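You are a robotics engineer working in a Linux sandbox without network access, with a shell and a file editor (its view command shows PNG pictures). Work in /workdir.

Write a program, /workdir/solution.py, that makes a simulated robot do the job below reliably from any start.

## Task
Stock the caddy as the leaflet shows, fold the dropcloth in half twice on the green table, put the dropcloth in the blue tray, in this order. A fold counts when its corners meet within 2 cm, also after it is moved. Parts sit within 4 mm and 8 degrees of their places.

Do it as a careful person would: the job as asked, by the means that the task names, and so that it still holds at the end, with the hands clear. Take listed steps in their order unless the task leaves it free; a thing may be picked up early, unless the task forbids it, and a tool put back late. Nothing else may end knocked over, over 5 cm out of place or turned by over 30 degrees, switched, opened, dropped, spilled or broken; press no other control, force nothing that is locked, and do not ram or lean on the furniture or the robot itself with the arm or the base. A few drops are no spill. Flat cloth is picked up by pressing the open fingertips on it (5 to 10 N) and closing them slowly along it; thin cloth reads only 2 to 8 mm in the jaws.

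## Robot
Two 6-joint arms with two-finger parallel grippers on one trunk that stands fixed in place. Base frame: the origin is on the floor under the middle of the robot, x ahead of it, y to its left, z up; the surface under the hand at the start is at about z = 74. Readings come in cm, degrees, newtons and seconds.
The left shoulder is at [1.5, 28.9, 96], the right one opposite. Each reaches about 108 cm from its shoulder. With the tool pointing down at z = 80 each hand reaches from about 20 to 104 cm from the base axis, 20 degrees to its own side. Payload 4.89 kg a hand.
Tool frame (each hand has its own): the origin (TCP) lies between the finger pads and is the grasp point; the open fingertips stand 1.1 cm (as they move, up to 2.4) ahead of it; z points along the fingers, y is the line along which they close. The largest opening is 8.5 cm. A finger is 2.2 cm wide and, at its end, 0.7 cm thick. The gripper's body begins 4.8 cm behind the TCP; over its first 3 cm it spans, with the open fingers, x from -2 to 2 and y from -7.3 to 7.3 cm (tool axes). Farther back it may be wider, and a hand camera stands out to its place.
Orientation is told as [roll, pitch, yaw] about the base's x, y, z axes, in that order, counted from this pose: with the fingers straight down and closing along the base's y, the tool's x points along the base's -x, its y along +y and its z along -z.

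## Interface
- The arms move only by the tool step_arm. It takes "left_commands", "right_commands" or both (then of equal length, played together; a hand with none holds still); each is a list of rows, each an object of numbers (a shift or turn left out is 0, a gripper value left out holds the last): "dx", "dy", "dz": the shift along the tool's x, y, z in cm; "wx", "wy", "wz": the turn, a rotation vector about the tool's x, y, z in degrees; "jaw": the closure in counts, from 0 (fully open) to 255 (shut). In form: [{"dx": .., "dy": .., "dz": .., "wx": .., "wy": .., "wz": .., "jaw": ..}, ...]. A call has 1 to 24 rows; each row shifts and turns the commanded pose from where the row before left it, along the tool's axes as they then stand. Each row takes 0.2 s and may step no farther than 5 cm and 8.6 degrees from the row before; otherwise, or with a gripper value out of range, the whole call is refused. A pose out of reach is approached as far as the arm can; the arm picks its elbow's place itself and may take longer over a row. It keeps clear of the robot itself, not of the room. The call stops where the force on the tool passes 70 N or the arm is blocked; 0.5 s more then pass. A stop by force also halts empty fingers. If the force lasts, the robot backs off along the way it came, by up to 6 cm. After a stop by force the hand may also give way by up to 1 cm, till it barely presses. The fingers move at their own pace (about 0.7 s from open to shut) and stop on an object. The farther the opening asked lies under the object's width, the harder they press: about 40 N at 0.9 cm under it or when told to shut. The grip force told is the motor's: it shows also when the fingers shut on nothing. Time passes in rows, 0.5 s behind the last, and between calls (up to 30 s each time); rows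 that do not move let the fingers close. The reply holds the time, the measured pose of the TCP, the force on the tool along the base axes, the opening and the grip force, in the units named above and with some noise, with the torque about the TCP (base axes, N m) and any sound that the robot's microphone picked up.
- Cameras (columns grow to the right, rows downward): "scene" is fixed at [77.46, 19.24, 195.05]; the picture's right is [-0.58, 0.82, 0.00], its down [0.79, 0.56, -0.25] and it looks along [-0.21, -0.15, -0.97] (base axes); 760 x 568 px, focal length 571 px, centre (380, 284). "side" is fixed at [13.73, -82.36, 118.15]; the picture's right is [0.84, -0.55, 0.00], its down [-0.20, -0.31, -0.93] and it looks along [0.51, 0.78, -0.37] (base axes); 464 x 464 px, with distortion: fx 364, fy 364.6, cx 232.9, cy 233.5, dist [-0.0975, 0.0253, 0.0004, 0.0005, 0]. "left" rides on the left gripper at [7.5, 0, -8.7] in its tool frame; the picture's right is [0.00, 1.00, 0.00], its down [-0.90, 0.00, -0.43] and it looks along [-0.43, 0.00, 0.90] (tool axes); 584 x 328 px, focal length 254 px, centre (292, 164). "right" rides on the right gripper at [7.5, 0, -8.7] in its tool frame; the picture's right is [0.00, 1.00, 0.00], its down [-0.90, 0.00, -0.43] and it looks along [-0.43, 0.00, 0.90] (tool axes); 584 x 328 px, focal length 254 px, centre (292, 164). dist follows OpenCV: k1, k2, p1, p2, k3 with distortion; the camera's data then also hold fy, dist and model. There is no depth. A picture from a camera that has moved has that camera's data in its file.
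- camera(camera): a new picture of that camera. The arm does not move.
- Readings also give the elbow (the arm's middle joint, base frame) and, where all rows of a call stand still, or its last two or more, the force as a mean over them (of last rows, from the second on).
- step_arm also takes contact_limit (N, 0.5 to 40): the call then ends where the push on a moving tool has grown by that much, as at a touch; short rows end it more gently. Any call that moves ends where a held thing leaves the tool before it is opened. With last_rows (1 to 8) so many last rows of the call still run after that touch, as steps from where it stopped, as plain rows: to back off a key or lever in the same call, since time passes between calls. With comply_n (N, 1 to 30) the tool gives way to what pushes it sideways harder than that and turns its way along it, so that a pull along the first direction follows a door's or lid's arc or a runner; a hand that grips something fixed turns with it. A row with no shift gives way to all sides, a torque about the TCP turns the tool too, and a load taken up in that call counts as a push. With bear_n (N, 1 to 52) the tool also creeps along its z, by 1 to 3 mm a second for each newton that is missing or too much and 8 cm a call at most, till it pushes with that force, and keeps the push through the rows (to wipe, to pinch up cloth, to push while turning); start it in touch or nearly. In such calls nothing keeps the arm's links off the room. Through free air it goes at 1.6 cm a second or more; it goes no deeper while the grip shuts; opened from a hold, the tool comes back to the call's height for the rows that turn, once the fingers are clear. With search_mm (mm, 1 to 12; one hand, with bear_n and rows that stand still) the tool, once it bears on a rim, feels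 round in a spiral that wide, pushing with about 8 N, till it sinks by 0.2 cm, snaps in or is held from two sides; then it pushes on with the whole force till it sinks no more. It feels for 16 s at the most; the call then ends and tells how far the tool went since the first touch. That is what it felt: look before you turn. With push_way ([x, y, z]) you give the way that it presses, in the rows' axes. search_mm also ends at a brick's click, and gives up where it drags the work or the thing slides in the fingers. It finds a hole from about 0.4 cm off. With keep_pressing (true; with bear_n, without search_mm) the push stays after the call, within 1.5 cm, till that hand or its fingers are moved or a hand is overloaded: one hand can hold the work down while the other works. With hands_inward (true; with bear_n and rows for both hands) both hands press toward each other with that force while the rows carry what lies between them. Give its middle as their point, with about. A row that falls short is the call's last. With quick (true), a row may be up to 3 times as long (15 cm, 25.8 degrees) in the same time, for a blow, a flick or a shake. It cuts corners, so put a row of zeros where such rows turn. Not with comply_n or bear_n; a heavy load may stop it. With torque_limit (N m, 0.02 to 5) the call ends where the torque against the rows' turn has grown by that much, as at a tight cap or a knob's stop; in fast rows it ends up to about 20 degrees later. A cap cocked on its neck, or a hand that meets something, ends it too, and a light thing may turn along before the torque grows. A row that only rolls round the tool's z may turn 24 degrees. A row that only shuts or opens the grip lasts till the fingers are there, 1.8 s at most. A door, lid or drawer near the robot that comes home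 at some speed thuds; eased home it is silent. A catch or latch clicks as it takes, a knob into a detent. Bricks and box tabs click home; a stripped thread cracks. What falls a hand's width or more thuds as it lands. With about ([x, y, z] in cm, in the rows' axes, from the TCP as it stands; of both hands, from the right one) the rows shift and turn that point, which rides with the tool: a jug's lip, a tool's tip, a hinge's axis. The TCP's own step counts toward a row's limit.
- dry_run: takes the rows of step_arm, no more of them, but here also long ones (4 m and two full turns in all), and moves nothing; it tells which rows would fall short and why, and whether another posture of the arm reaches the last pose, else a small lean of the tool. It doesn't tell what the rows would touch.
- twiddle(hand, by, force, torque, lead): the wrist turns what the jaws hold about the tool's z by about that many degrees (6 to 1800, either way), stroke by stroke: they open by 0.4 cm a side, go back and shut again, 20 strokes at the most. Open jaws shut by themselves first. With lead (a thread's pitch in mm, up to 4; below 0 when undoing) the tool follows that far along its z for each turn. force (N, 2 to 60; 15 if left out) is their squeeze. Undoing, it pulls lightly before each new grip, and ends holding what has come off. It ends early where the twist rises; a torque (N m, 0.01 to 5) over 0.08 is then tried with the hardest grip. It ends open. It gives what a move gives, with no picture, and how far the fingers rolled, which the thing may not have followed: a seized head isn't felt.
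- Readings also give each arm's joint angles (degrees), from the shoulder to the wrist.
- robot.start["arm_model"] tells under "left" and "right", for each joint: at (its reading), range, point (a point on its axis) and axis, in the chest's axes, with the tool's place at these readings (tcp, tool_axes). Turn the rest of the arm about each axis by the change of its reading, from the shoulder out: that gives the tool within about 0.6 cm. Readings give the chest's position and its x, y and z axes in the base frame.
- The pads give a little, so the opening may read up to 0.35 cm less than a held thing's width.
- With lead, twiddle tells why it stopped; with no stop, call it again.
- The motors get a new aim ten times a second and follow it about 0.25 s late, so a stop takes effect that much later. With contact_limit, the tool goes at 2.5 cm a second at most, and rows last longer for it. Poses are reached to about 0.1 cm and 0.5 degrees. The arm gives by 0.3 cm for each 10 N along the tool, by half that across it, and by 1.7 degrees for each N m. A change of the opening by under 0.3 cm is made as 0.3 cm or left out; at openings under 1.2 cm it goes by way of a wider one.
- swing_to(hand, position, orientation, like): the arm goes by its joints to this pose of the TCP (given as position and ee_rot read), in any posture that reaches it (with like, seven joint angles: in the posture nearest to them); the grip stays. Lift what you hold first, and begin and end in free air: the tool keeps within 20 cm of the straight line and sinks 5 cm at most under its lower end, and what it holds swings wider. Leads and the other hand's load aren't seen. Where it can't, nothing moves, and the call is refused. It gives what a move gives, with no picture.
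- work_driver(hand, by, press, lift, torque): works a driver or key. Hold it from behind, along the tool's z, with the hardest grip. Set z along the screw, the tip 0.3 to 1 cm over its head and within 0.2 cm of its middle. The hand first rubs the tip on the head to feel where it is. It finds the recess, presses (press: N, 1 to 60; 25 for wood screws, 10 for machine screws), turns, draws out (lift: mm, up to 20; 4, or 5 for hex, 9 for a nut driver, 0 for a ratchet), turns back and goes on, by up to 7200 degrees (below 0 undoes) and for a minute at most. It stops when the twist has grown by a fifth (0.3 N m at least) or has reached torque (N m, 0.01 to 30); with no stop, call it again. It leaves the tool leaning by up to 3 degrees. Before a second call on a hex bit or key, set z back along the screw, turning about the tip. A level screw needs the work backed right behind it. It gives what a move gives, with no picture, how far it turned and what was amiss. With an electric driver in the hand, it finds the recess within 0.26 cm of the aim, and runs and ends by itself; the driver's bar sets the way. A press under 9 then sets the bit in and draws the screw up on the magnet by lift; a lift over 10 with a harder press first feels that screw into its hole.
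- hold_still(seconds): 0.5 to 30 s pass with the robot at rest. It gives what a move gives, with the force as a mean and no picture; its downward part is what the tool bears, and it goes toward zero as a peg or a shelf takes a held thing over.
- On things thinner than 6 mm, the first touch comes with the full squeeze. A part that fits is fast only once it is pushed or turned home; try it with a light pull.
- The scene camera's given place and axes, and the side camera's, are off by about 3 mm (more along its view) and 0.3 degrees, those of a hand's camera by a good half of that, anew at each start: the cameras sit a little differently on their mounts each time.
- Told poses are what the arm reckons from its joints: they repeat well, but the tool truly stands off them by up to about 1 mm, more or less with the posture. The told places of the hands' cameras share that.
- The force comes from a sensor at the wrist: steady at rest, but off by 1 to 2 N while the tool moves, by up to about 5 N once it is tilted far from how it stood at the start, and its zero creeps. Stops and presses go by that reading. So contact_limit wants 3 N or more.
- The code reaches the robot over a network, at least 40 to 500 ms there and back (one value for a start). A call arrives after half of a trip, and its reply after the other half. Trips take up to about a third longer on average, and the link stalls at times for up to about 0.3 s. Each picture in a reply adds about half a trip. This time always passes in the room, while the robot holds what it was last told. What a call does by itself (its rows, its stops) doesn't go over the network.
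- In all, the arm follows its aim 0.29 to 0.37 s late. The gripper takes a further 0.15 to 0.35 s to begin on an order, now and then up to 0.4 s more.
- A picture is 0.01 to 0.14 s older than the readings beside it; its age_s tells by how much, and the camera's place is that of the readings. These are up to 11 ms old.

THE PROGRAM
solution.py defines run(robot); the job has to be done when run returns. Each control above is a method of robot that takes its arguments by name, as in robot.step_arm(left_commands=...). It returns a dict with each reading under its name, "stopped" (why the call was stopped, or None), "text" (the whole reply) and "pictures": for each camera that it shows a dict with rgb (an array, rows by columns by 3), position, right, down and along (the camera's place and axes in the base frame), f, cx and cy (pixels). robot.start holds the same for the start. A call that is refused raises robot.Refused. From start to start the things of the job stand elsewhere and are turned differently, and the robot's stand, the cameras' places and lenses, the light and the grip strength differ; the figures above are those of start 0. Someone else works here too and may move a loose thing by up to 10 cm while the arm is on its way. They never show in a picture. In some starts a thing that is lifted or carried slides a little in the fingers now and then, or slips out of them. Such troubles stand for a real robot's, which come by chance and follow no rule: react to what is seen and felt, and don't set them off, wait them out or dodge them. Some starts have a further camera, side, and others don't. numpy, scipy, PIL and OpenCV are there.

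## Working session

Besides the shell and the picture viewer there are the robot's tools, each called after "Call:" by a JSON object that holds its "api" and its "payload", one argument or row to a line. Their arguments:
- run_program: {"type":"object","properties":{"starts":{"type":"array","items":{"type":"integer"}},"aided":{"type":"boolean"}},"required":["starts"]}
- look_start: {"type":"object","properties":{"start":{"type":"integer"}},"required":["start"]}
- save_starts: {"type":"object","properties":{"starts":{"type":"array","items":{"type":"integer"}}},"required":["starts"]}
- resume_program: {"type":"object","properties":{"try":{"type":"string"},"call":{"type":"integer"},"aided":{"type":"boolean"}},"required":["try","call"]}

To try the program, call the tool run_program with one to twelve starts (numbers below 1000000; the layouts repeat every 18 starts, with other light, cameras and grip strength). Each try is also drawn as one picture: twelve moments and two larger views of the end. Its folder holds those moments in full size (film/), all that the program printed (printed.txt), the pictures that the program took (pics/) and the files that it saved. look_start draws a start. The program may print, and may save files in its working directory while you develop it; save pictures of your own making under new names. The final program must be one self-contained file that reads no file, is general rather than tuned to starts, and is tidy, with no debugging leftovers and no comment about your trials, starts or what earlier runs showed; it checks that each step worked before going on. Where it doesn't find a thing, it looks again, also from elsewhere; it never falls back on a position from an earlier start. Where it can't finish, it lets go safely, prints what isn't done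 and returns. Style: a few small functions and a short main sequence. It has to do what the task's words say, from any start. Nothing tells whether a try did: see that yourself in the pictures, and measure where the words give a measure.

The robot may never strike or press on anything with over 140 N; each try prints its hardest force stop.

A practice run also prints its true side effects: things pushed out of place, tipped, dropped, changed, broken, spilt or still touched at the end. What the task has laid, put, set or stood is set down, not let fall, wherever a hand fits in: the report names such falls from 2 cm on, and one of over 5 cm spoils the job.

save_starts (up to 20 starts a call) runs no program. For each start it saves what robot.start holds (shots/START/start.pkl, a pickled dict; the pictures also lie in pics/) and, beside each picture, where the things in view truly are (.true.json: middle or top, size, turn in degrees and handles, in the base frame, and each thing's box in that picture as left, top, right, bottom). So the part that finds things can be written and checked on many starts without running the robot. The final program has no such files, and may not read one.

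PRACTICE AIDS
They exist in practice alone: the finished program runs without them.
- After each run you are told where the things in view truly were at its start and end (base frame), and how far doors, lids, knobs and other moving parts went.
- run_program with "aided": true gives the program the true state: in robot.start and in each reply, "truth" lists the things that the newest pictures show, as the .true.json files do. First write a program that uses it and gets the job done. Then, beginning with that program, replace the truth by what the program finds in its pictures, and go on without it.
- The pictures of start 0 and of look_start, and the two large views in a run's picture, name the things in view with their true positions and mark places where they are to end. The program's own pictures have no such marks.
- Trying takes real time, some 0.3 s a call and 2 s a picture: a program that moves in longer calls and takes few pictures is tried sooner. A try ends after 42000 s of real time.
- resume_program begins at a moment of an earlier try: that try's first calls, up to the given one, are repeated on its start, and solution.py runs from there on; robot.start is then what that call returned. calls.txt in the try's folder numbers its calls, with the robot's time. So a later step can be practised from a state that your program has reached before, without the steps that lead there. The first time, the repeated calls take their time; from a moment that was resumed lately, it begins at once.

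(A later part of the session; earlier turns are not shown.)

```bash
cd /workdir && ls && wc -l src/*.py
```

```text
base.py
build.py
dev.py
ds.py
dv.py
err.pkl
fake.py
lay.py
lay2.py
layouts.pkl
mont.py
old_p6_v2.py
old_p6_v3.py
old_p6_v4.py
old_p6_v5.py
old_p6_v6.py
old_p6_v6b.py
old_x2_v6.py
pics
plan.py
runs
shots
solution.py
src
start0
t1.py
t10.py
t11.py
t12.py
t13.py
t14.py
t15.py
t16.py
t17.py
t18.py
t19.py
t2.py
t20.py
t21.py
t22.py
t23.py
t24.py
t25.py
t26.py
t27.py
t28.py
t29.py
t29b.py
t3.py
t30.py
t31.py
t32.py
t33.py
t34.py
t35.py
t36.py
t37.py
t38.py
t39.py
t4.py
t40.py
t41.py
t42.py
t43.py
t44.py
t45.py
t46.py
t47.py
t48.py
t49.py
t5.py
t50.py
t51.py
t52.py
t53.py
t6.py
t7.py
t8.py
t9.py
v
vis.py
x1.py
x2.py
x3.py
x4.py
x5.py
xc.py
  272 src/p1_core.py
  151 src/p2_vision.py
  171 src/p3_parts.py
  357 src/p4_stock.py
  149 src/p5_sheet.py
  498 src/p6_cloth.py
    8 src/p9_main.py
 1606 total
```

```bash
cd /workdir && cat src/p6_cloth.py
```

```text
# ---------------------------------------------------------------- holding the cloth

Pinch = namedtuple("Pinch", "xy yaw turn opening bias", defaults=[np.zeros(2)])
Plan = namedtuple("Plan", "hold lifting laying")
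FOLDED_SIZE = {1: (25.5, 35.3), 2: (18.0, 25.7)}


class Missed(Setback):
    """A pinch has caught no cloth."""


def lane(bench):
    """The y of the middle of the free table between the caddy and the tray."""
    return min((bench.caddy[1] + 13.6 + corners_of(bench.tray)[:, 1].min()) / 2, bench.caddy[1] + 41)


def obstacles(bench):
    """The things on the table; of the tray, its four walls."""
    half = bench.tray.half + bench.tray.radius
    walls = [bench.tray._replace(xy=placed(vec(side * (half - 0.3) * axis, 0), bench.tray.xy, bench.tray.yaw)[:2],
                                 half=(half - 0.3) * axis[::-1], radius=0.3) for axis in np.eye(2) for side in (-1, 1)]
    return bench.solids()[1:] + walls


def has_room(arms, bench, ways):
    """Whether the hands keep clear of the table, of the things on it and of each other on their ways."""
    outside, solids = hand_points(4.5), obstacles(bench)
    tools = {hand: [between(*pair, share) for pair in zip([arms.aim[hand]] + way, way) for share in (0.25, 0.5, 0.75, 1)]
             for hand, way in ways.items()}
    hands = np.array([[spread_out(tool, outside) for tool in way] for way in tools.values()])
    return (hands[..., outside[:, 2] < -2, 2].min() > TABLE + 0.5 and gap(hands, solids).min() > 0.5
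            and all(forearm_room(hand, tool, solids) > 0.5 for hand in tools for tool in tools[hand][3::4])
            and (len(hands) == 1 or norm(hands[0][:, ::2, None] - hands[1][:, None, ::2]).min() > 4))


def possible(arms, bench, ways):
    return has_room(arms, bench, ways) and arms.reaches(ways)


def lies_clear(bench, end, direction, length, width):
    """Whether cloth of this size that reaches back from a place would lie on the free table."""
    border = placed(frame(length / 2, width / 2, TABLE + 1, -length / 2)[:, 0], end, heading(direction))
    return gap(border, obstacles(bench)).min() > 0.8 and border[:, 0].min() > bench.corner[0] + 1


def look_down(arms, targets, height):
    """Pictures of the table around a target for each hand."""
    ways = {}
    for hand, xy in targets.items():
        rise(arms, hand)
        for pitch, lower in ((15, 0), (5, 0), (-5, 0), (-15, 0), (-25, 0), (-35, 0), (28, 0), (15, 10)):
            axes = tool_axes(0, pitch)
            eye = vec(xy - (height * np.tan(np.radians(13 - pitch)), 0), TABLE + height - lower)
            if arms.reaches({hand: [Pose(eye - axes @ CAMERA_MOUNT, axes)]}):
                ways[hand] = [Pose(eye - axes @ CAMERA_MOUNT, axes)]
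                break
    if ways:
        arms.go(ways, width=1.5)
    return [arms.look(hand) for hand in targets]


def park(arms, bench, hand):
    """Take a hand out of the other one's way."""
    rise(arms, hand)
    arms.move(hand, Pose(vec(42, lane(bench) + SIDE[hand] * 50, 112), tool_axes()))


def find_tray(arms, bench):
    pictures, tray = [], None
    for shift in ((0, 0), (-10, 0), (14, 0), (0, 12), (0, -12)):
        pictures += look_down(arms, {LEFT: (tray.xy if tray else bench.corner + (28, 100)) + shift}, 45)
        tray = see_tray(pictures, bench)
        if tray and np.abs(tray.half - (14.9, 10.9)).max() < 0.6:
            bench.tray = tray._replace(half=tray.half - 0.6)
            note("tray", tray)
            return
    raise Unfinished("the blue tray was not found")


def look_at_cloth(arms, bench):
    """The cloth's outline, from as many views as it takes to see all of it."""
    pictures, sheet = [], None
    centre = vec(bench.caddy[0] + 8, lane(bench))
    for shift in ((0, 0), (12, 0), (-11, 0), (4, 20), (0, -14)):
        pictures += look_down(arms, {hand: centre + shift + (0, SIDE[hand] * 15) for hand in HANDS}, 50)
        sheet = see_cloth(pictures, bench)
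        if sheet and sheet.whole:
            break
    if sheet is None:
        raise Unfinished("the cloth is not on the table")
    note("sheet", sheet.area, sheet.whole, [(tip.xy, tip.flaw) for tip in sheet.tips if tip.flaw < 1.2], truth(arms, "seen") is None)
    return sheet


def look_past(arms, bench, holder):
    """The cloth that trails behind the hand that holds it, as seen by the other hand."""
    hand, pictures = OTHER[holder], []
    for back in (23, 42):
        target = vec(max(fingertips_of(arms, holder)[0][0] - back, 30), lane(bench) + SIDE[hand] * 5)
        pictures += look_down(arms, {hand: target}, 54)
        pictures[-1].hide(spread_out(arms.aim[holder], hand_points(1)))
    sheet = see_cloth(pictures, bench)
    if sheet is None:
        raise Setback("the cloth does not lie where it was drawn")
    note("sheet", sheet.area, sheet.whole, [(tip.xy, tip.flaw) for tip in sheet.tips if tip.flaw < 1.2], truth(arms, "seen") is None)
    return sheet


def fingertips_of(arms, hand):
    """The place of a hand's shut fingertips, and their height over the table."""
    point = spread_out(arms.aim[hand], vec(0, 0, fingertip(0)))
    return point[:2], point[2] - TABLE


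def fingertips_at(xy, height, axes, opening=0.0):
    """The tool pose with the fingertips' lowest edge at this height over the table."""
    return Pose(vec(xy, TABLE + height + 1.1 * abs(axes[2, 0])) - axes[:, 2] * fingertip(opening), axes)


def tipped(axes, swing):
    """Tool axes with the fingers swung toward a level direction, by as many degrees as that is long."""
    return turn([swing[1], -swing[0], 0]) @ axes


def reaching(hand, xy, height, axes):
    """Like fingertips_at, but with the fingers swung outward or inward as far as the arm needs to get there."""
    out = xy - SHOULDER[hand]
    for lean in range(0, 50, 3):
        cos, sin = toward(lean)
        if np.hypot(norm(out) - 26.7 * sin - 10 * cos, TABLE + height - 96 + 26.7 * cos - 10 * sin) < 80:
            break
    return fingertips_at(xy, height, tipped(axes, unit(out) * (lean - 2.3 * max(0, 30 - norm(out)))))


def pinch_at(hand, xy, direction, yaw, opening):
    """A pinch that has this yaw once it is turned so that a direction in the cloth points to the other hand's side."""
    turning = wrap(-90 * SIDE[hand] - heading(direction))
    return Pinch(xy, yaw - turning, turning, opening)


def kept(arms, hand):
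    """The hold that a hand has already, as a pinch that is to be turned square."""
    yaw = wrap(heading(arms.aim[hand].axes[:, 1]) - 90)
    return Pinch(fingertips_of(arms, hand)[0], yaw, -wrap(yaw, 90), 0)


def approach(tool, pinch):
    """The way from a pose down to a pinch; it keeps to its own side at first."""
    low = fingertips_at(pinch.xy, 0, tipped(tool_axes(pinch.yaw), 2.5 * pinch.bias), pinch.opening)
    x, y, z = tool.place - low.place
    return [shifted(low, offset) for offset in ((0.2 * x, 0.6 * y, np.clip(0.6 * z, 14, 19)), (0, 0, 13), (0, 0, 3), (0, 0, 1.5), (0, 0, 0))]


def retreat(hand, tool):
    """The way out of the cloth that a hand has laid down."""
    out = shifted(tool, (0, 0, 1.2) - 3.5 * tool.axes[:, 2])
    x, y, z = spread_out(out, vec(0, 0, fingertip(0)))
    return [out, reaching(hand, vec(x, y), z - TABLE + 12, tool_axes(heading(tool.axes[:, 1]) - 90))]


def holds_cloth(arms, hand):
    return 0.08 < arms.width(hand) < 2.5 and arms.squeeze(hand) > 2


def in_turn(stages):
    return {hand: [stage[hand] for stage in stages] for hand in stages[0]}


class Hold:
    """Pinches of one or both hands that carry the cloth as one, and swing it to face a given way."""

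    def __init__(self, pinches, facing=0, rise=0, stretch=0):
        ends = [pinches[hand].xy for hand in HANDS if hand in pinches]
        self.pinches, self.facing, self.middle = pinches, facing, np.mean(ends, axis=0)
        self.across = heading(ends[0] - ends[-1])
        self.span = np.hypot(norm(ends[0] - ends[-1]), rise) + stretch

    def at(self, xy, height, share=1, tilt=(0, 0)):
        """The hands' poses with the middle between their fingertips at a place, after a share of the swing."""
        half = toward(self.across + wrap(self.facing + 90 - self.across) * share) * self.span / 2
        return {hand: reaching(hand, xy + SIDE[hand] * half, height, tipped(tool_axes(pinch.yaw + (pinch.turn + self.facing) * share), tilt))
                for hand, pinch in self.pinches.items()}

    def lifting(self, xy, height):
        """Stages that lift the cloth and swing it to hang at a place."""
        return [self.at(self.middle + (xy - self.middle) * share, min(height, limit), share)
                for share, limit in ((0, 28), (0.3, 50), (0.65, height), (1, height))]

    def drawing(self, bench, start, end, hang, low, tilt=0):
        """Stages that draw the hanging cloth onto the table, so that all its layers trail straight behind the hands.

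        Where it hangs beyond the table's near edge, that edge sweeps it back; elsewhere it touches down at a glance.
        """
        direction = unit(end - start)
        first = [(0, hang - 9)] if start[0] < bench.corner[0] - 4 else [(0, hang + 2), (12, hang - 3)]
        return ([self.at(start + direction * ahead, height) for ahead, height in first]
                + [self.at(end - direction * back, low + rest, 1, -direction * tilt) for back, rest in ((4, 1.5), (0, 0))])

    def ways(self, arms, stages):
        """The hands' ways down to their pinches and on through the stages."""
        return {hand: (approach(arms.aim[hand], pinch) if pinch.opening else [arms.aim[hand]] * 5) + [stage[hand] for stage in stages]
                + retreat(hand, stages[-1][hand]) for hand, pinch in self.pinches.items()}


def present_hold(arms, hands, facing=0):
    return Hold({hand: kept(arms, hand) for hand in hands}, facing)


def play(arms, shifts, widths=None, **options):
    """Shift the hands row by row, in base axes, and keep their aims up to date."""
    jaws = [{"jaw": jaw_counts(width)} for width in widths] if widths else [{}] * 24
    arms.send({hand: [row_between(arms.aim[hand], shifted(arms.aim[hand], shift)) | jaw for shift, jaw in zip(steps, jaws)]
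               for hand, steps in shifts.items()}, **options)
    for hand, steps in shifts.items():
        arms.aim[hand] = arms.pose(hand) if arms.reading["stopped"] else shifted(arms.aim[hand], np.sum(steps, axis=0))


def gather(arms, pinches, opening):
    """Shut the fingers slowly with their tips kept on the table; in a pinch with a bias, only one finger travels."""
    widths = [*np.arange(opening, 1.3, -0.45), 0]
    steps = [(0, 0)] + [((before - after) / 2, fingertip(after) - fingertip(before)) for before, after in zip(widths, widths[1:])]
    play(arms, {hand: [vec(pinch.bias * slide, lift) for slide, lift in steps + [(0, 0)] * 2] for hand, pinch in pinches.items()},
         widths[1:] + [0] * 3)


def take_hold(arms, pinches, force):
    """Press the open fingertips on the cloth and gather it between them."""
    opening = next(iter(pinches.values())).opening
    ways = {hand: approach(arms.aim[hand], pinch) for hand, pinch in pinches.items()}
    arms.go({hand: way[:-1] for hand, way in ways.items()}, step=(4.8, 4.8, 3.5, 1.6), width=opening)
    note("", peek(arms, pinches, "over"))
    idle = {hand: arms.force(hand)[2] for hand in pinches}
    arms.follow({hand: way[-1:] for hand, way in ways.items()}, step=0.35, contact_limit=force + 4)
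    for _ in range(6):
        lack = {hand: force + idle[hand] - arms.force(hand)[2] for hand in pinches}
        if max(map(abs, lack.values())) < 2.5:
            break
        play(arms, {hand: np.outer((1, 0, 0), (0, 0, -0.03 * lack[hand])) for hand in pinches})
    for _ in range(3):
        gather(arms, pinches, opening)
        opening = min(map(arms.width, pinches))
        if not arms.reading["stopped"]:
            break
    arms.follow({hand: [shifted(arms.aim[hand], (0, 0, 2.5))] for hand in pinches}, step=1)
    note("PINCH", [(hand[0], pinch.xy, pinch.yaw, arms.width(hand), arms.squeeze(hand)) for hand, pinch in pinches.items()], peek(arms, pinches, "pinched"))
    if not all(holds_cloth(arms, hand) for hand in pinches):
        let_go_of_cloth(arms, pinches)
        raise Missed("the fingers did not get hold of the cloth")


def let_go_of_cloth(arms, hands):
    note("RELEASE", [(hand[0], *fingertips_of(arms, hand), arms.width(hand)) for hand in hands])
    arms.grip(hands, 3.2)
    arms.go({hand: retreat(hand, arms.aim[hand]) for hand in hands}, step=(1.5, 4), width=4.5)


def lead(arms, stages, step):
    """Move the hands that hold the cloth through stages."""
    if stages:
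        arms.go(in_turn(stages), step=step)
        if not all(holds_cloth(arms, hand) for hand in stages[0]):
            raise Setback("the cloth has slipped out of the fingers")


def handle(arms, bench, plans, force=8):
    """Pinch the cloth, lift it and lay it by the first plan that has room and is in reach; returns its hold."""
    plan = next((plan for plan in plans if possible(arms, bench, plan.hold.ways(arms, plan.lifting + plan.laying))), None)
    if plan is None:
        raise Setback("there is no room to handle the cloth")
    note("PLAN", plans.__name__, [pinch.xy for pinch in plan.hold.pinches.values()], plan.hold.facing, plan.hold.span, [pose.place for pose in plan.lifting[-1].values()], [pose.place for pose in (plan.lifting + plan.laying)[-1].values()])
    fresh = {hand: pinch for hand, pinch in plan.hold.pinches.items() if pinch.opening}
    if fresh:
        take_hold(arms, fresh, force)
    lead(arms, plan.lifting, 3.8)
    note("", peek(arms, plan.hold.pinches, "hung", 1))
    lead(arms, plan.laying, 2.5)
    return plan.hold


def put_down(arms, bench):
    """After a setback: lay whatever the hands still hold of the cloth on the free table."""
    hands = [hand for hand in HANDS if holds_cloth(arms, hand)]
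    for hand in set(HANDS) - set(hands):
        arms.grip([hand], 3.2)
        park(arms, bench, hand)
    if hands:
        hold, middle = present_hold(arms, hands), vec(bench.caddy[0] + 10, lane(bench))
        arms.go(in_turn([hold.at(hold.middle, 30, 0), hold.at(middle - (8, 0), 50), hold.at(middle + (14, 0), 6)]), step=3)
        let_go_of_cloth(arms, hands)


# ---------------------------------------------------------------- opening the cloth

def pinch_tip(hand, tip, way=1):
    return pinch_at(hand, tip.xy + tip.inward * 4.1, tip.inward * way, 0, 5.5)


def reachable(arms, bench, hand, pinch):
    return possible(arms, bench, {hand: approach(arms.aim[hand], pinch)})


def first_xs(bench):
    """Where to hang the cloth before it is drawn onto the table: beyond the near edge, if the arms reach there."""
    return max(bench.corner[0] - 8, 19) + vec(0, 3, 8, 14)


def trailing_plans(arms, bench, sheet):
    """Ways for the left hand to hang the cloth from a tip and draw it over the table, so that its lowest corner trails."""
    for way, tip in product((1, -1), sorted(sheet.tips, key=lambda tip: -tip.quality - tip.xy[1] / 50)):
        pinch = pinch_tip(LEFT, tip, way)
        for x, short in product(first_xs(bench), (0, 6)) if reachable(arms, bench, LEFT, pinch) else ():
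            hold, start = Hold({LEFT: pinch}), vec(x, lane(bench) - 9)
            end = vec(max(bench.caddy[0] + 40, 80) - short, bench.caddy[1] + 56)
            yield Plan(hold, hold.lifting(start, 58), hold.drawing(bench, start, end, 49, 17))


def short_edges(sheet, held):
    """Flat corners whose short edge runs to the place where the cloth is held, each with that edge's direction."""
    for tip, side in product(sheet.tips, (1, -1)):
        if tip.flaw < 1.0 and 23 < norm(tip.xy - held) < 34.8:
            run = straight_run(sheet.outline, tip.xy, side, 18) - tip.xy
            note("edge?", tip.xy, tip.flaw, norm(tip.xy - held), norm(run), unit(run) @ unit(held - tip.xy))
            if norm(run) > 10 and unit(run) @ unit(held - tip.xy) > 0.93:
                yield tip.xy, unit(run), toward(heading(run) + 90 * side)


def hanging_plans(arms, bench, sheet, holder, laid):
    """Ways for the free hand to take a second corner, and for both hands to hang the cloth between them.

    The best pinch lies along the short edge that leads to the holder; failing that, the farthest tip is taken.
    """
    hand, (held, height) = OTHER[holder], fingertips_of(arms, holder)
    edges = short_edges(sheet, held) if laid else ()
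    tips = sorted((tip for tip in sheet.tips if norm(tip.xy - held) > 21), key=lambda tip: 1.5 * min(tip.flaw, 2) - norm(tip.xy - held))
    for pinch in [*(pinch_at(hand, corner + 1.8 * along + 3.6 * inward, along, yaw * SIDE[hand], 5)
                    for (corner, along, inward), yaw in product(edges, (90, -90))),
                  *(pinch_tip(hand, tip, way) for tip, way in product(tips, (1, -1)))]:
        hold = Hold({holder: kept(arms, holder), hand: pinch}, 0, height)
        for x in (36, 44) if reachable(arms, bench, hand, pinch) else ():
            yield Plan(hold, hold.lifting(vec(max(x, bench.corner[0] + 4), bench.caddy[1] + 45), 50 if hold.span < 36 else 42), [])


def pull_taut(arms):
    """Draw the hands apart till the cloth between them is just taut; returns how far apart they are then."""
    def apart(by, **options):
        arms.follow({hand: [shifted(arms.aim[hand], (0, SIDE[hand] * by / 2, 0))] for hand in HANDS}, **options)

    def tension():
        return (arms.force(RIGHT)[1] - arms.force(LEFT)[1]) / 2

    if tension() < 3:
        apart(max(1, 55 - present_hold(arms, HANDS).span), step=0.3, contact_limit=3.5)
    note("TAUT", present_hold(arms, HANDS).span, tension())
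    apart(-np.clip(0.12 * (tension() - 2), 0, 2))
    note("EASED", present_hold(arms, HANDS).span, tension(), peek(arms, HANDS, "taut", 1))
    return present_hold(arms, HANDS).span


def shake(arms):
    """Shake loose the corners that have stayed on top of the hanging cloth."""
    play(arms, dict.fromkeys(HANDS, np.outer((6, 0, -12, 0, 12, 0, -12, 0, 6, 0), (1, 0, 0))), quick=True)
    note("SHAKEN", peek(arms, HANDS, "shaken", 1))


def spreading_plans(arms, bench, span):
    """Ways to draw the cloth that hangs between the hands onto the table."""
    cx, cy, _ = bench.caddy
    if span > 36:
        hang, low = 30, 7
        ends = [(vec(cx + far, max(cy + 19 + span / 2, lane(bench)) + side), 0) for far, side in product((28, 24), (0, 3))]
    else:
        hang, low = 45, 4
        ends = ((vec(far, cy + side), facing) for far, facing, side in product(np.arange(max(cx + 39, 81), cx + 29, -3), (0, 7, 14), range(36, 54, 2))
                if lies_clear(bench, vec(far, cy + side) - 3 * toward(facing), toward(facing), 38, CLOTH_WIDTH))
    for end, facing in ends:
        hold = present_hold(arms, HANDS, facing)
        for x in first_xs(bench) if possible(arms, bench, in_turn([hold.at(end, 20), hold.at(end, low)])) else ():
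            start = end - toward(facing) * (end[0] - x) / toward(facing)[0]
            yield Plan(hold, [hold.at(start, hang + 7)], hold.drawing(bench, start, end, hang, low))


def spread(arms, bench, sheet, holder, laid):
    """Hang the cloth between the holder and a new pinch and lay it; tells whether that pinch lies along a short edge."""
    hand = OTHER[holder]
    pinch = handle(arms, bench, hanging_plans(arms, bench, sheet, holder, laid)).pinches[hand]
    on_edge = abs(pinch.yaw + pinch.turn) > 45
    span = pull_taut(arms)
    if not on_edge:
        shake(arms)
    handle(arms, bench, spreading_plans(arms, bench, span))
    return on_edge and 24 < span < 36 and arms.width(hand) < 0.34


def open_out(arms, bench, sheet):
    """Pass the cloth from corner to corner between the hands till it lies flat.

    A pinch along a short edge lets the cloth hang without a twist, so it is kept till the edge's other end is found.
    """
    park(arms, bench, RIGHT)
    handle(arms, bench, trailing_plans(arms, bench, sheet))
    holder, patience, laid = LEFT, 0, False
    for _ in range(10):
        sheet = look_past(arms, bench, holder)
        if find_hem(sheet) is not None:
            break
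        try:
            patience = 3 if spread(arms, bench, sheet, holder, laid) else max(0, patience - 1)
            holder, laid = OTHER[holder] if patience in (0, 3) else holder, True
            let_go_of_cloth(arms, [OTHER[holder]])
        except Missed as setback:
            print(f"dropcloth: {setback}")
    let_go_of_cloth(arms, [holder])


# ---------------------------------------------------------------- folding the cloth

def folding_plans(bench, ends, length, lanes, finish):
    """Ways to pinch both ends of a fold line, hang the cloth doubled from it and draw it back onto the table."""
    along, hang = unit(ends[0] - ends[1]), length / 2 - 2.5
    for x, y, yaws, tilt in product(first_xs(bench), lanes, ((90, -90), (90, 90), (-90, 90), (-90, -90)), (25, 10)):
        start, end = vec(x, y), vec(finish, y)
        hold = Hold({hand: pinch_at(hand, point - SIDE[hand] * 2 * along, -SIDE[hand] * along, yaw, 5)
                     for hand, point, yaw in zip(HANDS, ends, yaws)}, 0, 0, 0.4)
        if lies_clear(bench, end + (3, 0), vec(1, 0), finish - bench.corner[0], norm(ends[0] - ends[1]) + 1):
            yield Plan(hold, hold.lifting(start, hang + 5), hold.drawing(bench, start, end, hang, 1.2, tilt))


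def folded_corners(sheet, folds):
    """The near left and right, then the far left and right corner of the cloth, if it has the shape of so many folds."""
    corners, misfit = fit_rectangle(sheet.outline)
    near, far = corners = np.array([pair[np.argsort(-pair[:, 1])] for pair in corners[np.argsort(corners[:, 0])].reshape(2, 2, 2)])
    sides = np.array([norm(far - near), norm(corners[:, 0] - corners[:, 1])])
    note("FOLD", folds, sides[0], sides[1], misfit)
    return corners if misfit < 1.2 and np.abs(sides.T - FOLDED_SIZE[folds]).max() < 1.2 else None


def fold_lengthwise(arms, bench, hem):
    """Make the first fold, half the cloth's length from the hem."""
    ends = hem + toward(heading(hem[0] - hem[1]) - 90) * CLOTH_LENGTH / 2
    finish = np.clip(62, bench.corner[0] + 29, bench.corner[0] + 36)
    handle(arms, bench, folding_plans(bench, ends, CLOTH_LENGTH, lane(bench) + vec(0, 2, -2), finish))
    let_go_of_cloth(arms, HANDS)


def fold_across(arms, bench, corners):
    """Make the second fold, and lay it so that there is room to turn it toward the tray."""
    lanes = bench.caddy[1] + vec(31, 34, 37, 40)
    in_line = bench.tray.xy[0] + 35 * np.sin(np.radians(bench.tray.yaw))
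    finish = np.clip(in_line - 5, max(bench.corner[0] + 22, 48), min(bench.corner[0] + 36, 72))
    handle(arms, bench, folding_plans(bench, corners.mean(1)[::-1], CLOTH_WIDTH, lanes, finish))
    let_go_of_cloth(arms, HANDS)


def carrying_plans(bench, corners):
    """Ways for the left hand to take all layers by the second fold, and to draw them low over the tray's rim."""
    near, far = corners.mean(1)
    inward, way = unit(near - far), toward(bench.tray.yaw + 90)
    for yaw in (0, 180):
        hold = Hold({LEFT: pinch_at(LEFT, far + 0.7 * inward, inward, yaw, 5)._replace(bias=inward)}, bench.tray.yaw)
        start = bench.tray.xy - 22 * way
        lifting = [hold.at(hold.middle - 3 * inward, 3, 0.1), hold.at(hold.middle - 5 * inward + 9 * way, 3.5, 0.5), hold.at(start, 5.5)]
        yield Plan(hold, lifting, [hold.at(bench.tray.xy + ahead * way, height) for ahead, height in ((-16, 6.5), (-7, 6.5), (3, 3.5), (7.5, 1.3))])


def put_in_tray(arms, bench, corners):
    park(arms, bench, RIGHT)
    find_tray(arms, bench)
    handle(arms, bench, carrying_plans(bench, corners), 10)
    let_go_of_cloth(arms, [LEFT])
    sheet = see_cloth(look_down(arms, {LEFT: bench.tray.xy}, 45), bench)
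    note("IN TRAY", sheet and (sheet.area, gap(sheet.outline @ np.eye(2, 3) + (0, 0, TABLE + 2), [bench.tray]).max(), fit_rectangle(sheet.outline)))
    if not (sheet and 340 < sheet.area < 520 and gap(sheet.outline @ np.eye(2, 3) + (0, 0, TABLE + 2), [bench.tray]).max() < 0.5):
        raise Setback("it does not lie folded in the tray")


def stow_cloth(arms, bench):
    """Open the cloth, fold it twice and put it in the tray; begin again wherever it does not look as it should."""
    find_tray(arms, bench)
    steps, done = (fold_lengthwise, fold_across, put_in_tray), 0
    for _ in range(24):
        try:
            sheet = look_at_cloth(arms, bench)
            corners = folded_corners(sheet, done) if done else find_hem(sheet)
            note("STATE", done, corners is not None, score(arms, done))
            if corners is None:
                done = 0
                open_out(arms, bench, sheet)
            else:
                steps[done](arms, bench, corners)
                done += 1
        except Setback as setback:
            print(f"dropcloth: {setback}")
            put_down(arms, bench)
        if done == len(steps):
            return
    raise Unfinished("the dropcloth is not folded and in the tray")
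```

```bash
cd /workdir && cat src/p5_sheet.py src/p9_main.py xc.py x2.py build.py
```

```text
# ---------------------------------------------------------------- seeing the cloth and the tray

CELL = 0.2
CLOTH_LENGTH, CLOTH_WIDTH = 50.0, 35.0
Tip = namedtuple("Tip", "xy inward quality flaw")
Sheet = namedtuple("Sheet", "outline area middle tips whole")


def corners_of(solid):
    half = solid.half + solid.radius
    return np.array([placed(vec(half * signs, z), solid.xy + ((z - solid.bottom) * solid.lean, 0), solid.yaw)
                     for signs in product((-1, 1), repeat=2) for z in (solid.bottom, solid.top)])


def cloth_evidence(picture, grid):
    """Positive where the picture shows cloth, negative where it shows something else, NaN where it shows nothing.

    The cloth is more orange than the table, except where it is overexposed.
    """
    image = cv2.GaussianBlur(picture.rgb, (0, 0), 0.8)
    colours = sample(image, picture.pixels(grid))
    warmth, exposure = tint(colours)[..., :2] @ (1, -0.5), colours[..., 0] / max(np.percentile(image[..., 0], 99.5), 222)
    seen = picture.shows(grid) & (colours[..., 0] > 22)
    plain = seen & (exposure < 0.95) & (warmth > -0.25)
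    if plain.sum() < 500:
        return np.full(warmth.shape, np.nan)
    limit = np.percentile(warmth[plain], 10) + np.interp(exposure, (0.8, 0.93, 0.97), (0.155, 0.115, 0))
    return np.where(seen, warmth - limit, np.nan)


def largest_patch(mask, grid):
    """The outline of the largest patch of a mask on a level grid, in even steps of CELL; None if there is none."""
    def border(image):
        return max(cv2.findContours(image, cv2.RETR_EXTERNAL, cv2.CHAIN_APPROX_NONE)[0], key=cv2.contourArea, default=None)

    contour = border(cv2.morphologyEx(mask.astype(np.uint8), cv2.MORPH_OPEN, np.ones((3, 3), np.uint8)))
    if contour is None or cv2.contourArea(contour) * CELL ** 2 < 25:
        return None
    patch = cv2.fillPoly(np.zeros(mask.shape, np.uint8), [contour], 1)
    contour = border(cv2.morphologyEx(patch, cv2.MORPH_CLOSE, cv2.getStructuringElement(cv2.MORPH_ELLIPSE, (15, 15))))
    points = grid[contour[:, 0, 1], contour[:, 0, 0], :2]
    points = sum(np.roll(points, k, 0) for k in (-1, 0, 1)) / 3
    along = np.cumsum(norm(points - np.roll(points, 1, 0)))
    steps = np.arange(0, along[-1], CELL)
    return np.stack([np.interp(steps, along, values, period=along[-1]) for values in points.T], -1)


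def fit_corner(outline, index):
    """Where the straight legs on both sides of an outline's point cross, and how far they are from a flat corner."""
    legs = [outline[(index + side * np.arange(7, 40)) % len(outline)] for side in (-1, 1)]
    normals = np.array([np.linalg.svd(leg - leg.mean(0))[2][1] for leg in legs])
    levels = [leg @ normal for leg, normal in zip(legs, normals)]
    crossing = np.linalg.lstsq(normals, np.mean(levels, axis=1))[0]
    return crossing, max(np.ptp(levels, axis=1).max() / 2, norm(outline - crossing).min() - 0.2, 3 * abs(normals[0] @ normals[1]))


def find_tips(outline):
    """The points where an outline comes to a tip; the quality tells how much each is like a true corner."""
    def legs(length):
        return [(np.roll(outline, side * round(length / CELL), 0) - outline) @ (1, 1j) for side in (-1, 1)]

    def angles(length):
        ahead, behind = legs(length)
        return np.degrees(np.angle(behind / ahead)) % 360

    blunt = angles(1.6) + angles(3.5)
    likeness = np.mean([np.exp(-((angles(length) - 93) / 22) ** 2) for length in (1.6, 3.5, 7, 12)], axis=0)
    halfway = np.degrees(np.angle(legs(5)[0])) + angles(5) / 2
    tips = []
    for index in np.argsort(blunt)[:(blunt < 290).sum()]:
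        if all(norm(outline[index] - tip.xy) > 4 for tip in tips):
            corner, flaw = fit_corner(outline, index)
            tips.append(Tip(corner if flaw < 0.6 else outline[index], toward(halfway[index]), likeness[index], flaw))
    return tips


def straight_run(outline, start, side, most=54):
    """How far an outline runs straight on from one of its points: the point where that ends."""
    points = np.roll(outline[::side], -norm(outline[::side] - start).argmin(), 0)
    for count in range(min(len(points) // 2, round(most / CELL)), 10, -3):
        if np.abs((points[:count] - start) @ toward(heading(points[count] - start) + 90)).max() < 1:
            break
    return points[count]


def find_hem(sheet):
    """The left and right corner of a short edge that lies flat and single on the robot's side of the cloth, or None."""
    for left, right in product([tip.xy for tip in sheet.tips if tip.flaw < 0.9], repeat=2):
        inward = toward(heading(left - right) - 90)
        if abs(norm(left - right) - CLOTH_WIDTH) < 1.6 and inward[0] > 0.8 and norm(straight_run(sheet.outline, left, 1) - right) < 3.5:
            runs = [(straight_run(sheet.outline, corner, side) - corner) @ inward for corner, side in ((left, -1), (right, 1))]
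            note("hem", left, right, runs)
            if min(runs) > 24 and sheet.area > 1200:
                return np.array([left, right])
    return None


def see_cloth(pictures, bench):
    """The cloth's outline on the table, or None."""
    grid = level_grid(bench.corner + (33.5, 75), (33, 47), TABLE + 0.2, CELL)
    for picture in pictures:
        for solid in bench.furniture()[1:] + [bench.stocked_caddy()]:
            picture.hide(corners_of(solid._replace(radius=0.7)))
    evidence = np.fmin.reduce([cloth_evidence(picture, grid) for picture in pictures])
    outline = largest_patch(evidence > 0, grid)
    if outline is None:
        return None
    shape = cv2.moments(outline.astype(np.float32))
    unseen = cv2.dilate(np.isnan(evidence).astype(np.uint8), np.ones((5, 5), np.uint8))
    hidden = outline[unseen[tuple(np.round((outline - grid[0, 0, :2]) / CELL).astype(int).T)] > 0]
    tips = [tip for tip in find_tips(outline) if not (norm(hidden - tip.xy) < 1.5).any()]
    return Sheet(outline, shape["m00"], vec(shape["m10"], shape["m01"]) / shape["m00"], tips, len(hidden) * CELL < 4)


def blueness(picture, grid):
    """How much bluer than the table the picture is on a grid, NaN where it shows nothing."""
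    colours = sample(cv2.GaussianBlur(picture.rgb, (0, 0), 0.8), picture.pixels(grid)) + 4
    blue = np.where(picture.shows(grid), np.log(colours[..., 2] / colours[..., 1]), np.nan)
    return blue - np.nanpercentile(blue, 15)


def see_tray(pictures, bench):
    """The blue tray as far as it is seen, with its long side along its own x; None if it is not seen."""
    grid = level_grid(bench.corner + (35, 98), (33, 28), TABLE + 4, CELL)
    outline = largest_patch(np.fmin.reduce([blueness(picture, grid) for picture in pictures]) > 0.16, grid)
    if outline is None:
        return None
    middle, size, yaw = cv2.minAreaRect(outline.astype(np.float32))
    return Solid(vec(*middle), wrap(yaw + 90 * (size[1] > size[0]), 180), np.sort(size)[::-1] / 2 - 2, 2, TABLE, TABLE + 4)


def fit_rectangle(outline):
    """The corners, anticlockwise, of the four straight edges that best follow an outline, and its worst misfit."""
    corners = cv2.boxPoints(cv2.minAreaRect(outline.astype(np.float32))).astype(float)
    for _ in range(2):
        sides = np.roll(corners, -1, 0) - corners
        offsets = (outline[:, None] - corners) @ (1, 1j) / (unit(sides) @ (1, 1j))
        nearest, lines = np.abs(offsets.imag).argmin(1), []
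        for k in range(4):
            points = outline[nearest == k].astype(np.float32)
            if len(points) < 10:
                return corners, 99.0
            dx, dy, x, y = cv2.fitLine(points, cv2.DIST_HUBER, 0.3, 0.01, 0.01)[:, 0]
            lines.append((-dy, dx, dy * x - dx * y))
        crossings = np.cross(np.roll(lines, 1, 0), lines)
        corners = crossings[:, :2] / crossings[:, 2:]
    return corners, max(np.abs(offsets.imag).min(1).max(), 0.7 * norm(outline[:, None] - corners).min(0).max())

# ---------------------------------------------------------------- the job

def run(robot):
    arms = Arms(robot)
    arms.move(LEFT, Pose(vec(45, 45, 108), tool_axes()))
    bench = study_bench(arms)
    stock_caddy(arms, bench)
import traceback
V=dict(pics=('taut','shaken'))
def begin(robot):
    if 'left_position' not in robot.start: robot.start=robot.hold_still(seconds=0.5)
    return Arms(robot)
def truth(arms,tag=''):
    for t in getattr(arms,'truth',None) or []:
        if t['name']=='dropcloth':
            c=np.array(t['own_corners']); note('CLOTH',tag,c.tolist(),t['lies_open'],t['top_z'],'sides',norm(c-np.roll(c,-1,0)),'diag',norm(c[:2]-c[2:])); return c
def peek(arms,hands,tag,n=2):
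    if tag in V['pics']:
        for h in list(hands)[:n]: arms.look(h)
        truth(arms,tag)
    return ''
def score(arms,done):
    V['pics']=('taut','shaken')
    c=truth(arms,'state')
    if c is None or not done: return ''
    D=norm(c[:,None]-c); A=D.max(); np.fill_diagonal(D,99); e=D.min(1).max() if done==1 else A
    _bi.print('F%d %.1f'%(done,e),end='; '); return 'ERR%d %.2f'%(done,e)
def with_pics(f):
    def g(*a): V['pics']=('over','pinched','hung'); return f(*a)
    return g
fold_lengthwise,fold_across,put_in_tray=map(with_pics,(fold_lengthwise,fold_across,put_in_tray))
def print(*a): note('PRINT',*a); _bi.print(str(a[0])[:44],end='; ')
BUDGET=125*60
class Late(Exception): pass
_handle=handle
def handle(arms,bench,plans,force=8):
    if _tm.time()-_T0>BUDGET+(20*60 if plans.__name__ in('folding_plans','carrying_plans','spreading_plans') else 0): raise Late()
    _bi.print(plans.__name__[0],end='')
    return _handle(arms,bench,plans,force)
def run(robot):
    arms=begin(robot)
    try:
        arms.move(LEFT, Pose(vec(45, 45, 108), tool_axes()))
        bench=study_bench(arms)
        try: stock_caddy(arms,bench)
        except Unfinished as e: print(e)
        note('STOCKED',[p.seated for p in bench.parts])
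        stow_cloth(arms,bench); score(arms,3); _bi.print('DONE')
    except Late: _bi.print('late')
    except Exception as e: note('EXC',traceback.format_exc()); _bi.print('EXC',repr(e)[:90])
import sys,glob,re
src=''.join(open(f).read() for f in sorted(glob.glob('/workdir/src/p*.py')))
if 'final' in sys.argv: src=re.sub(r'^ *note\(.*\n','',src,flags=re.M)
else:
    src+=open('/workdir/dev.py').read()
    for f in sys.argv[1:]: src+='\n'+open(f).read()
open('/workdir/solution.py','w').write(src); compile(src,'s','exec'); print(src.count('\n'),'lines')
```

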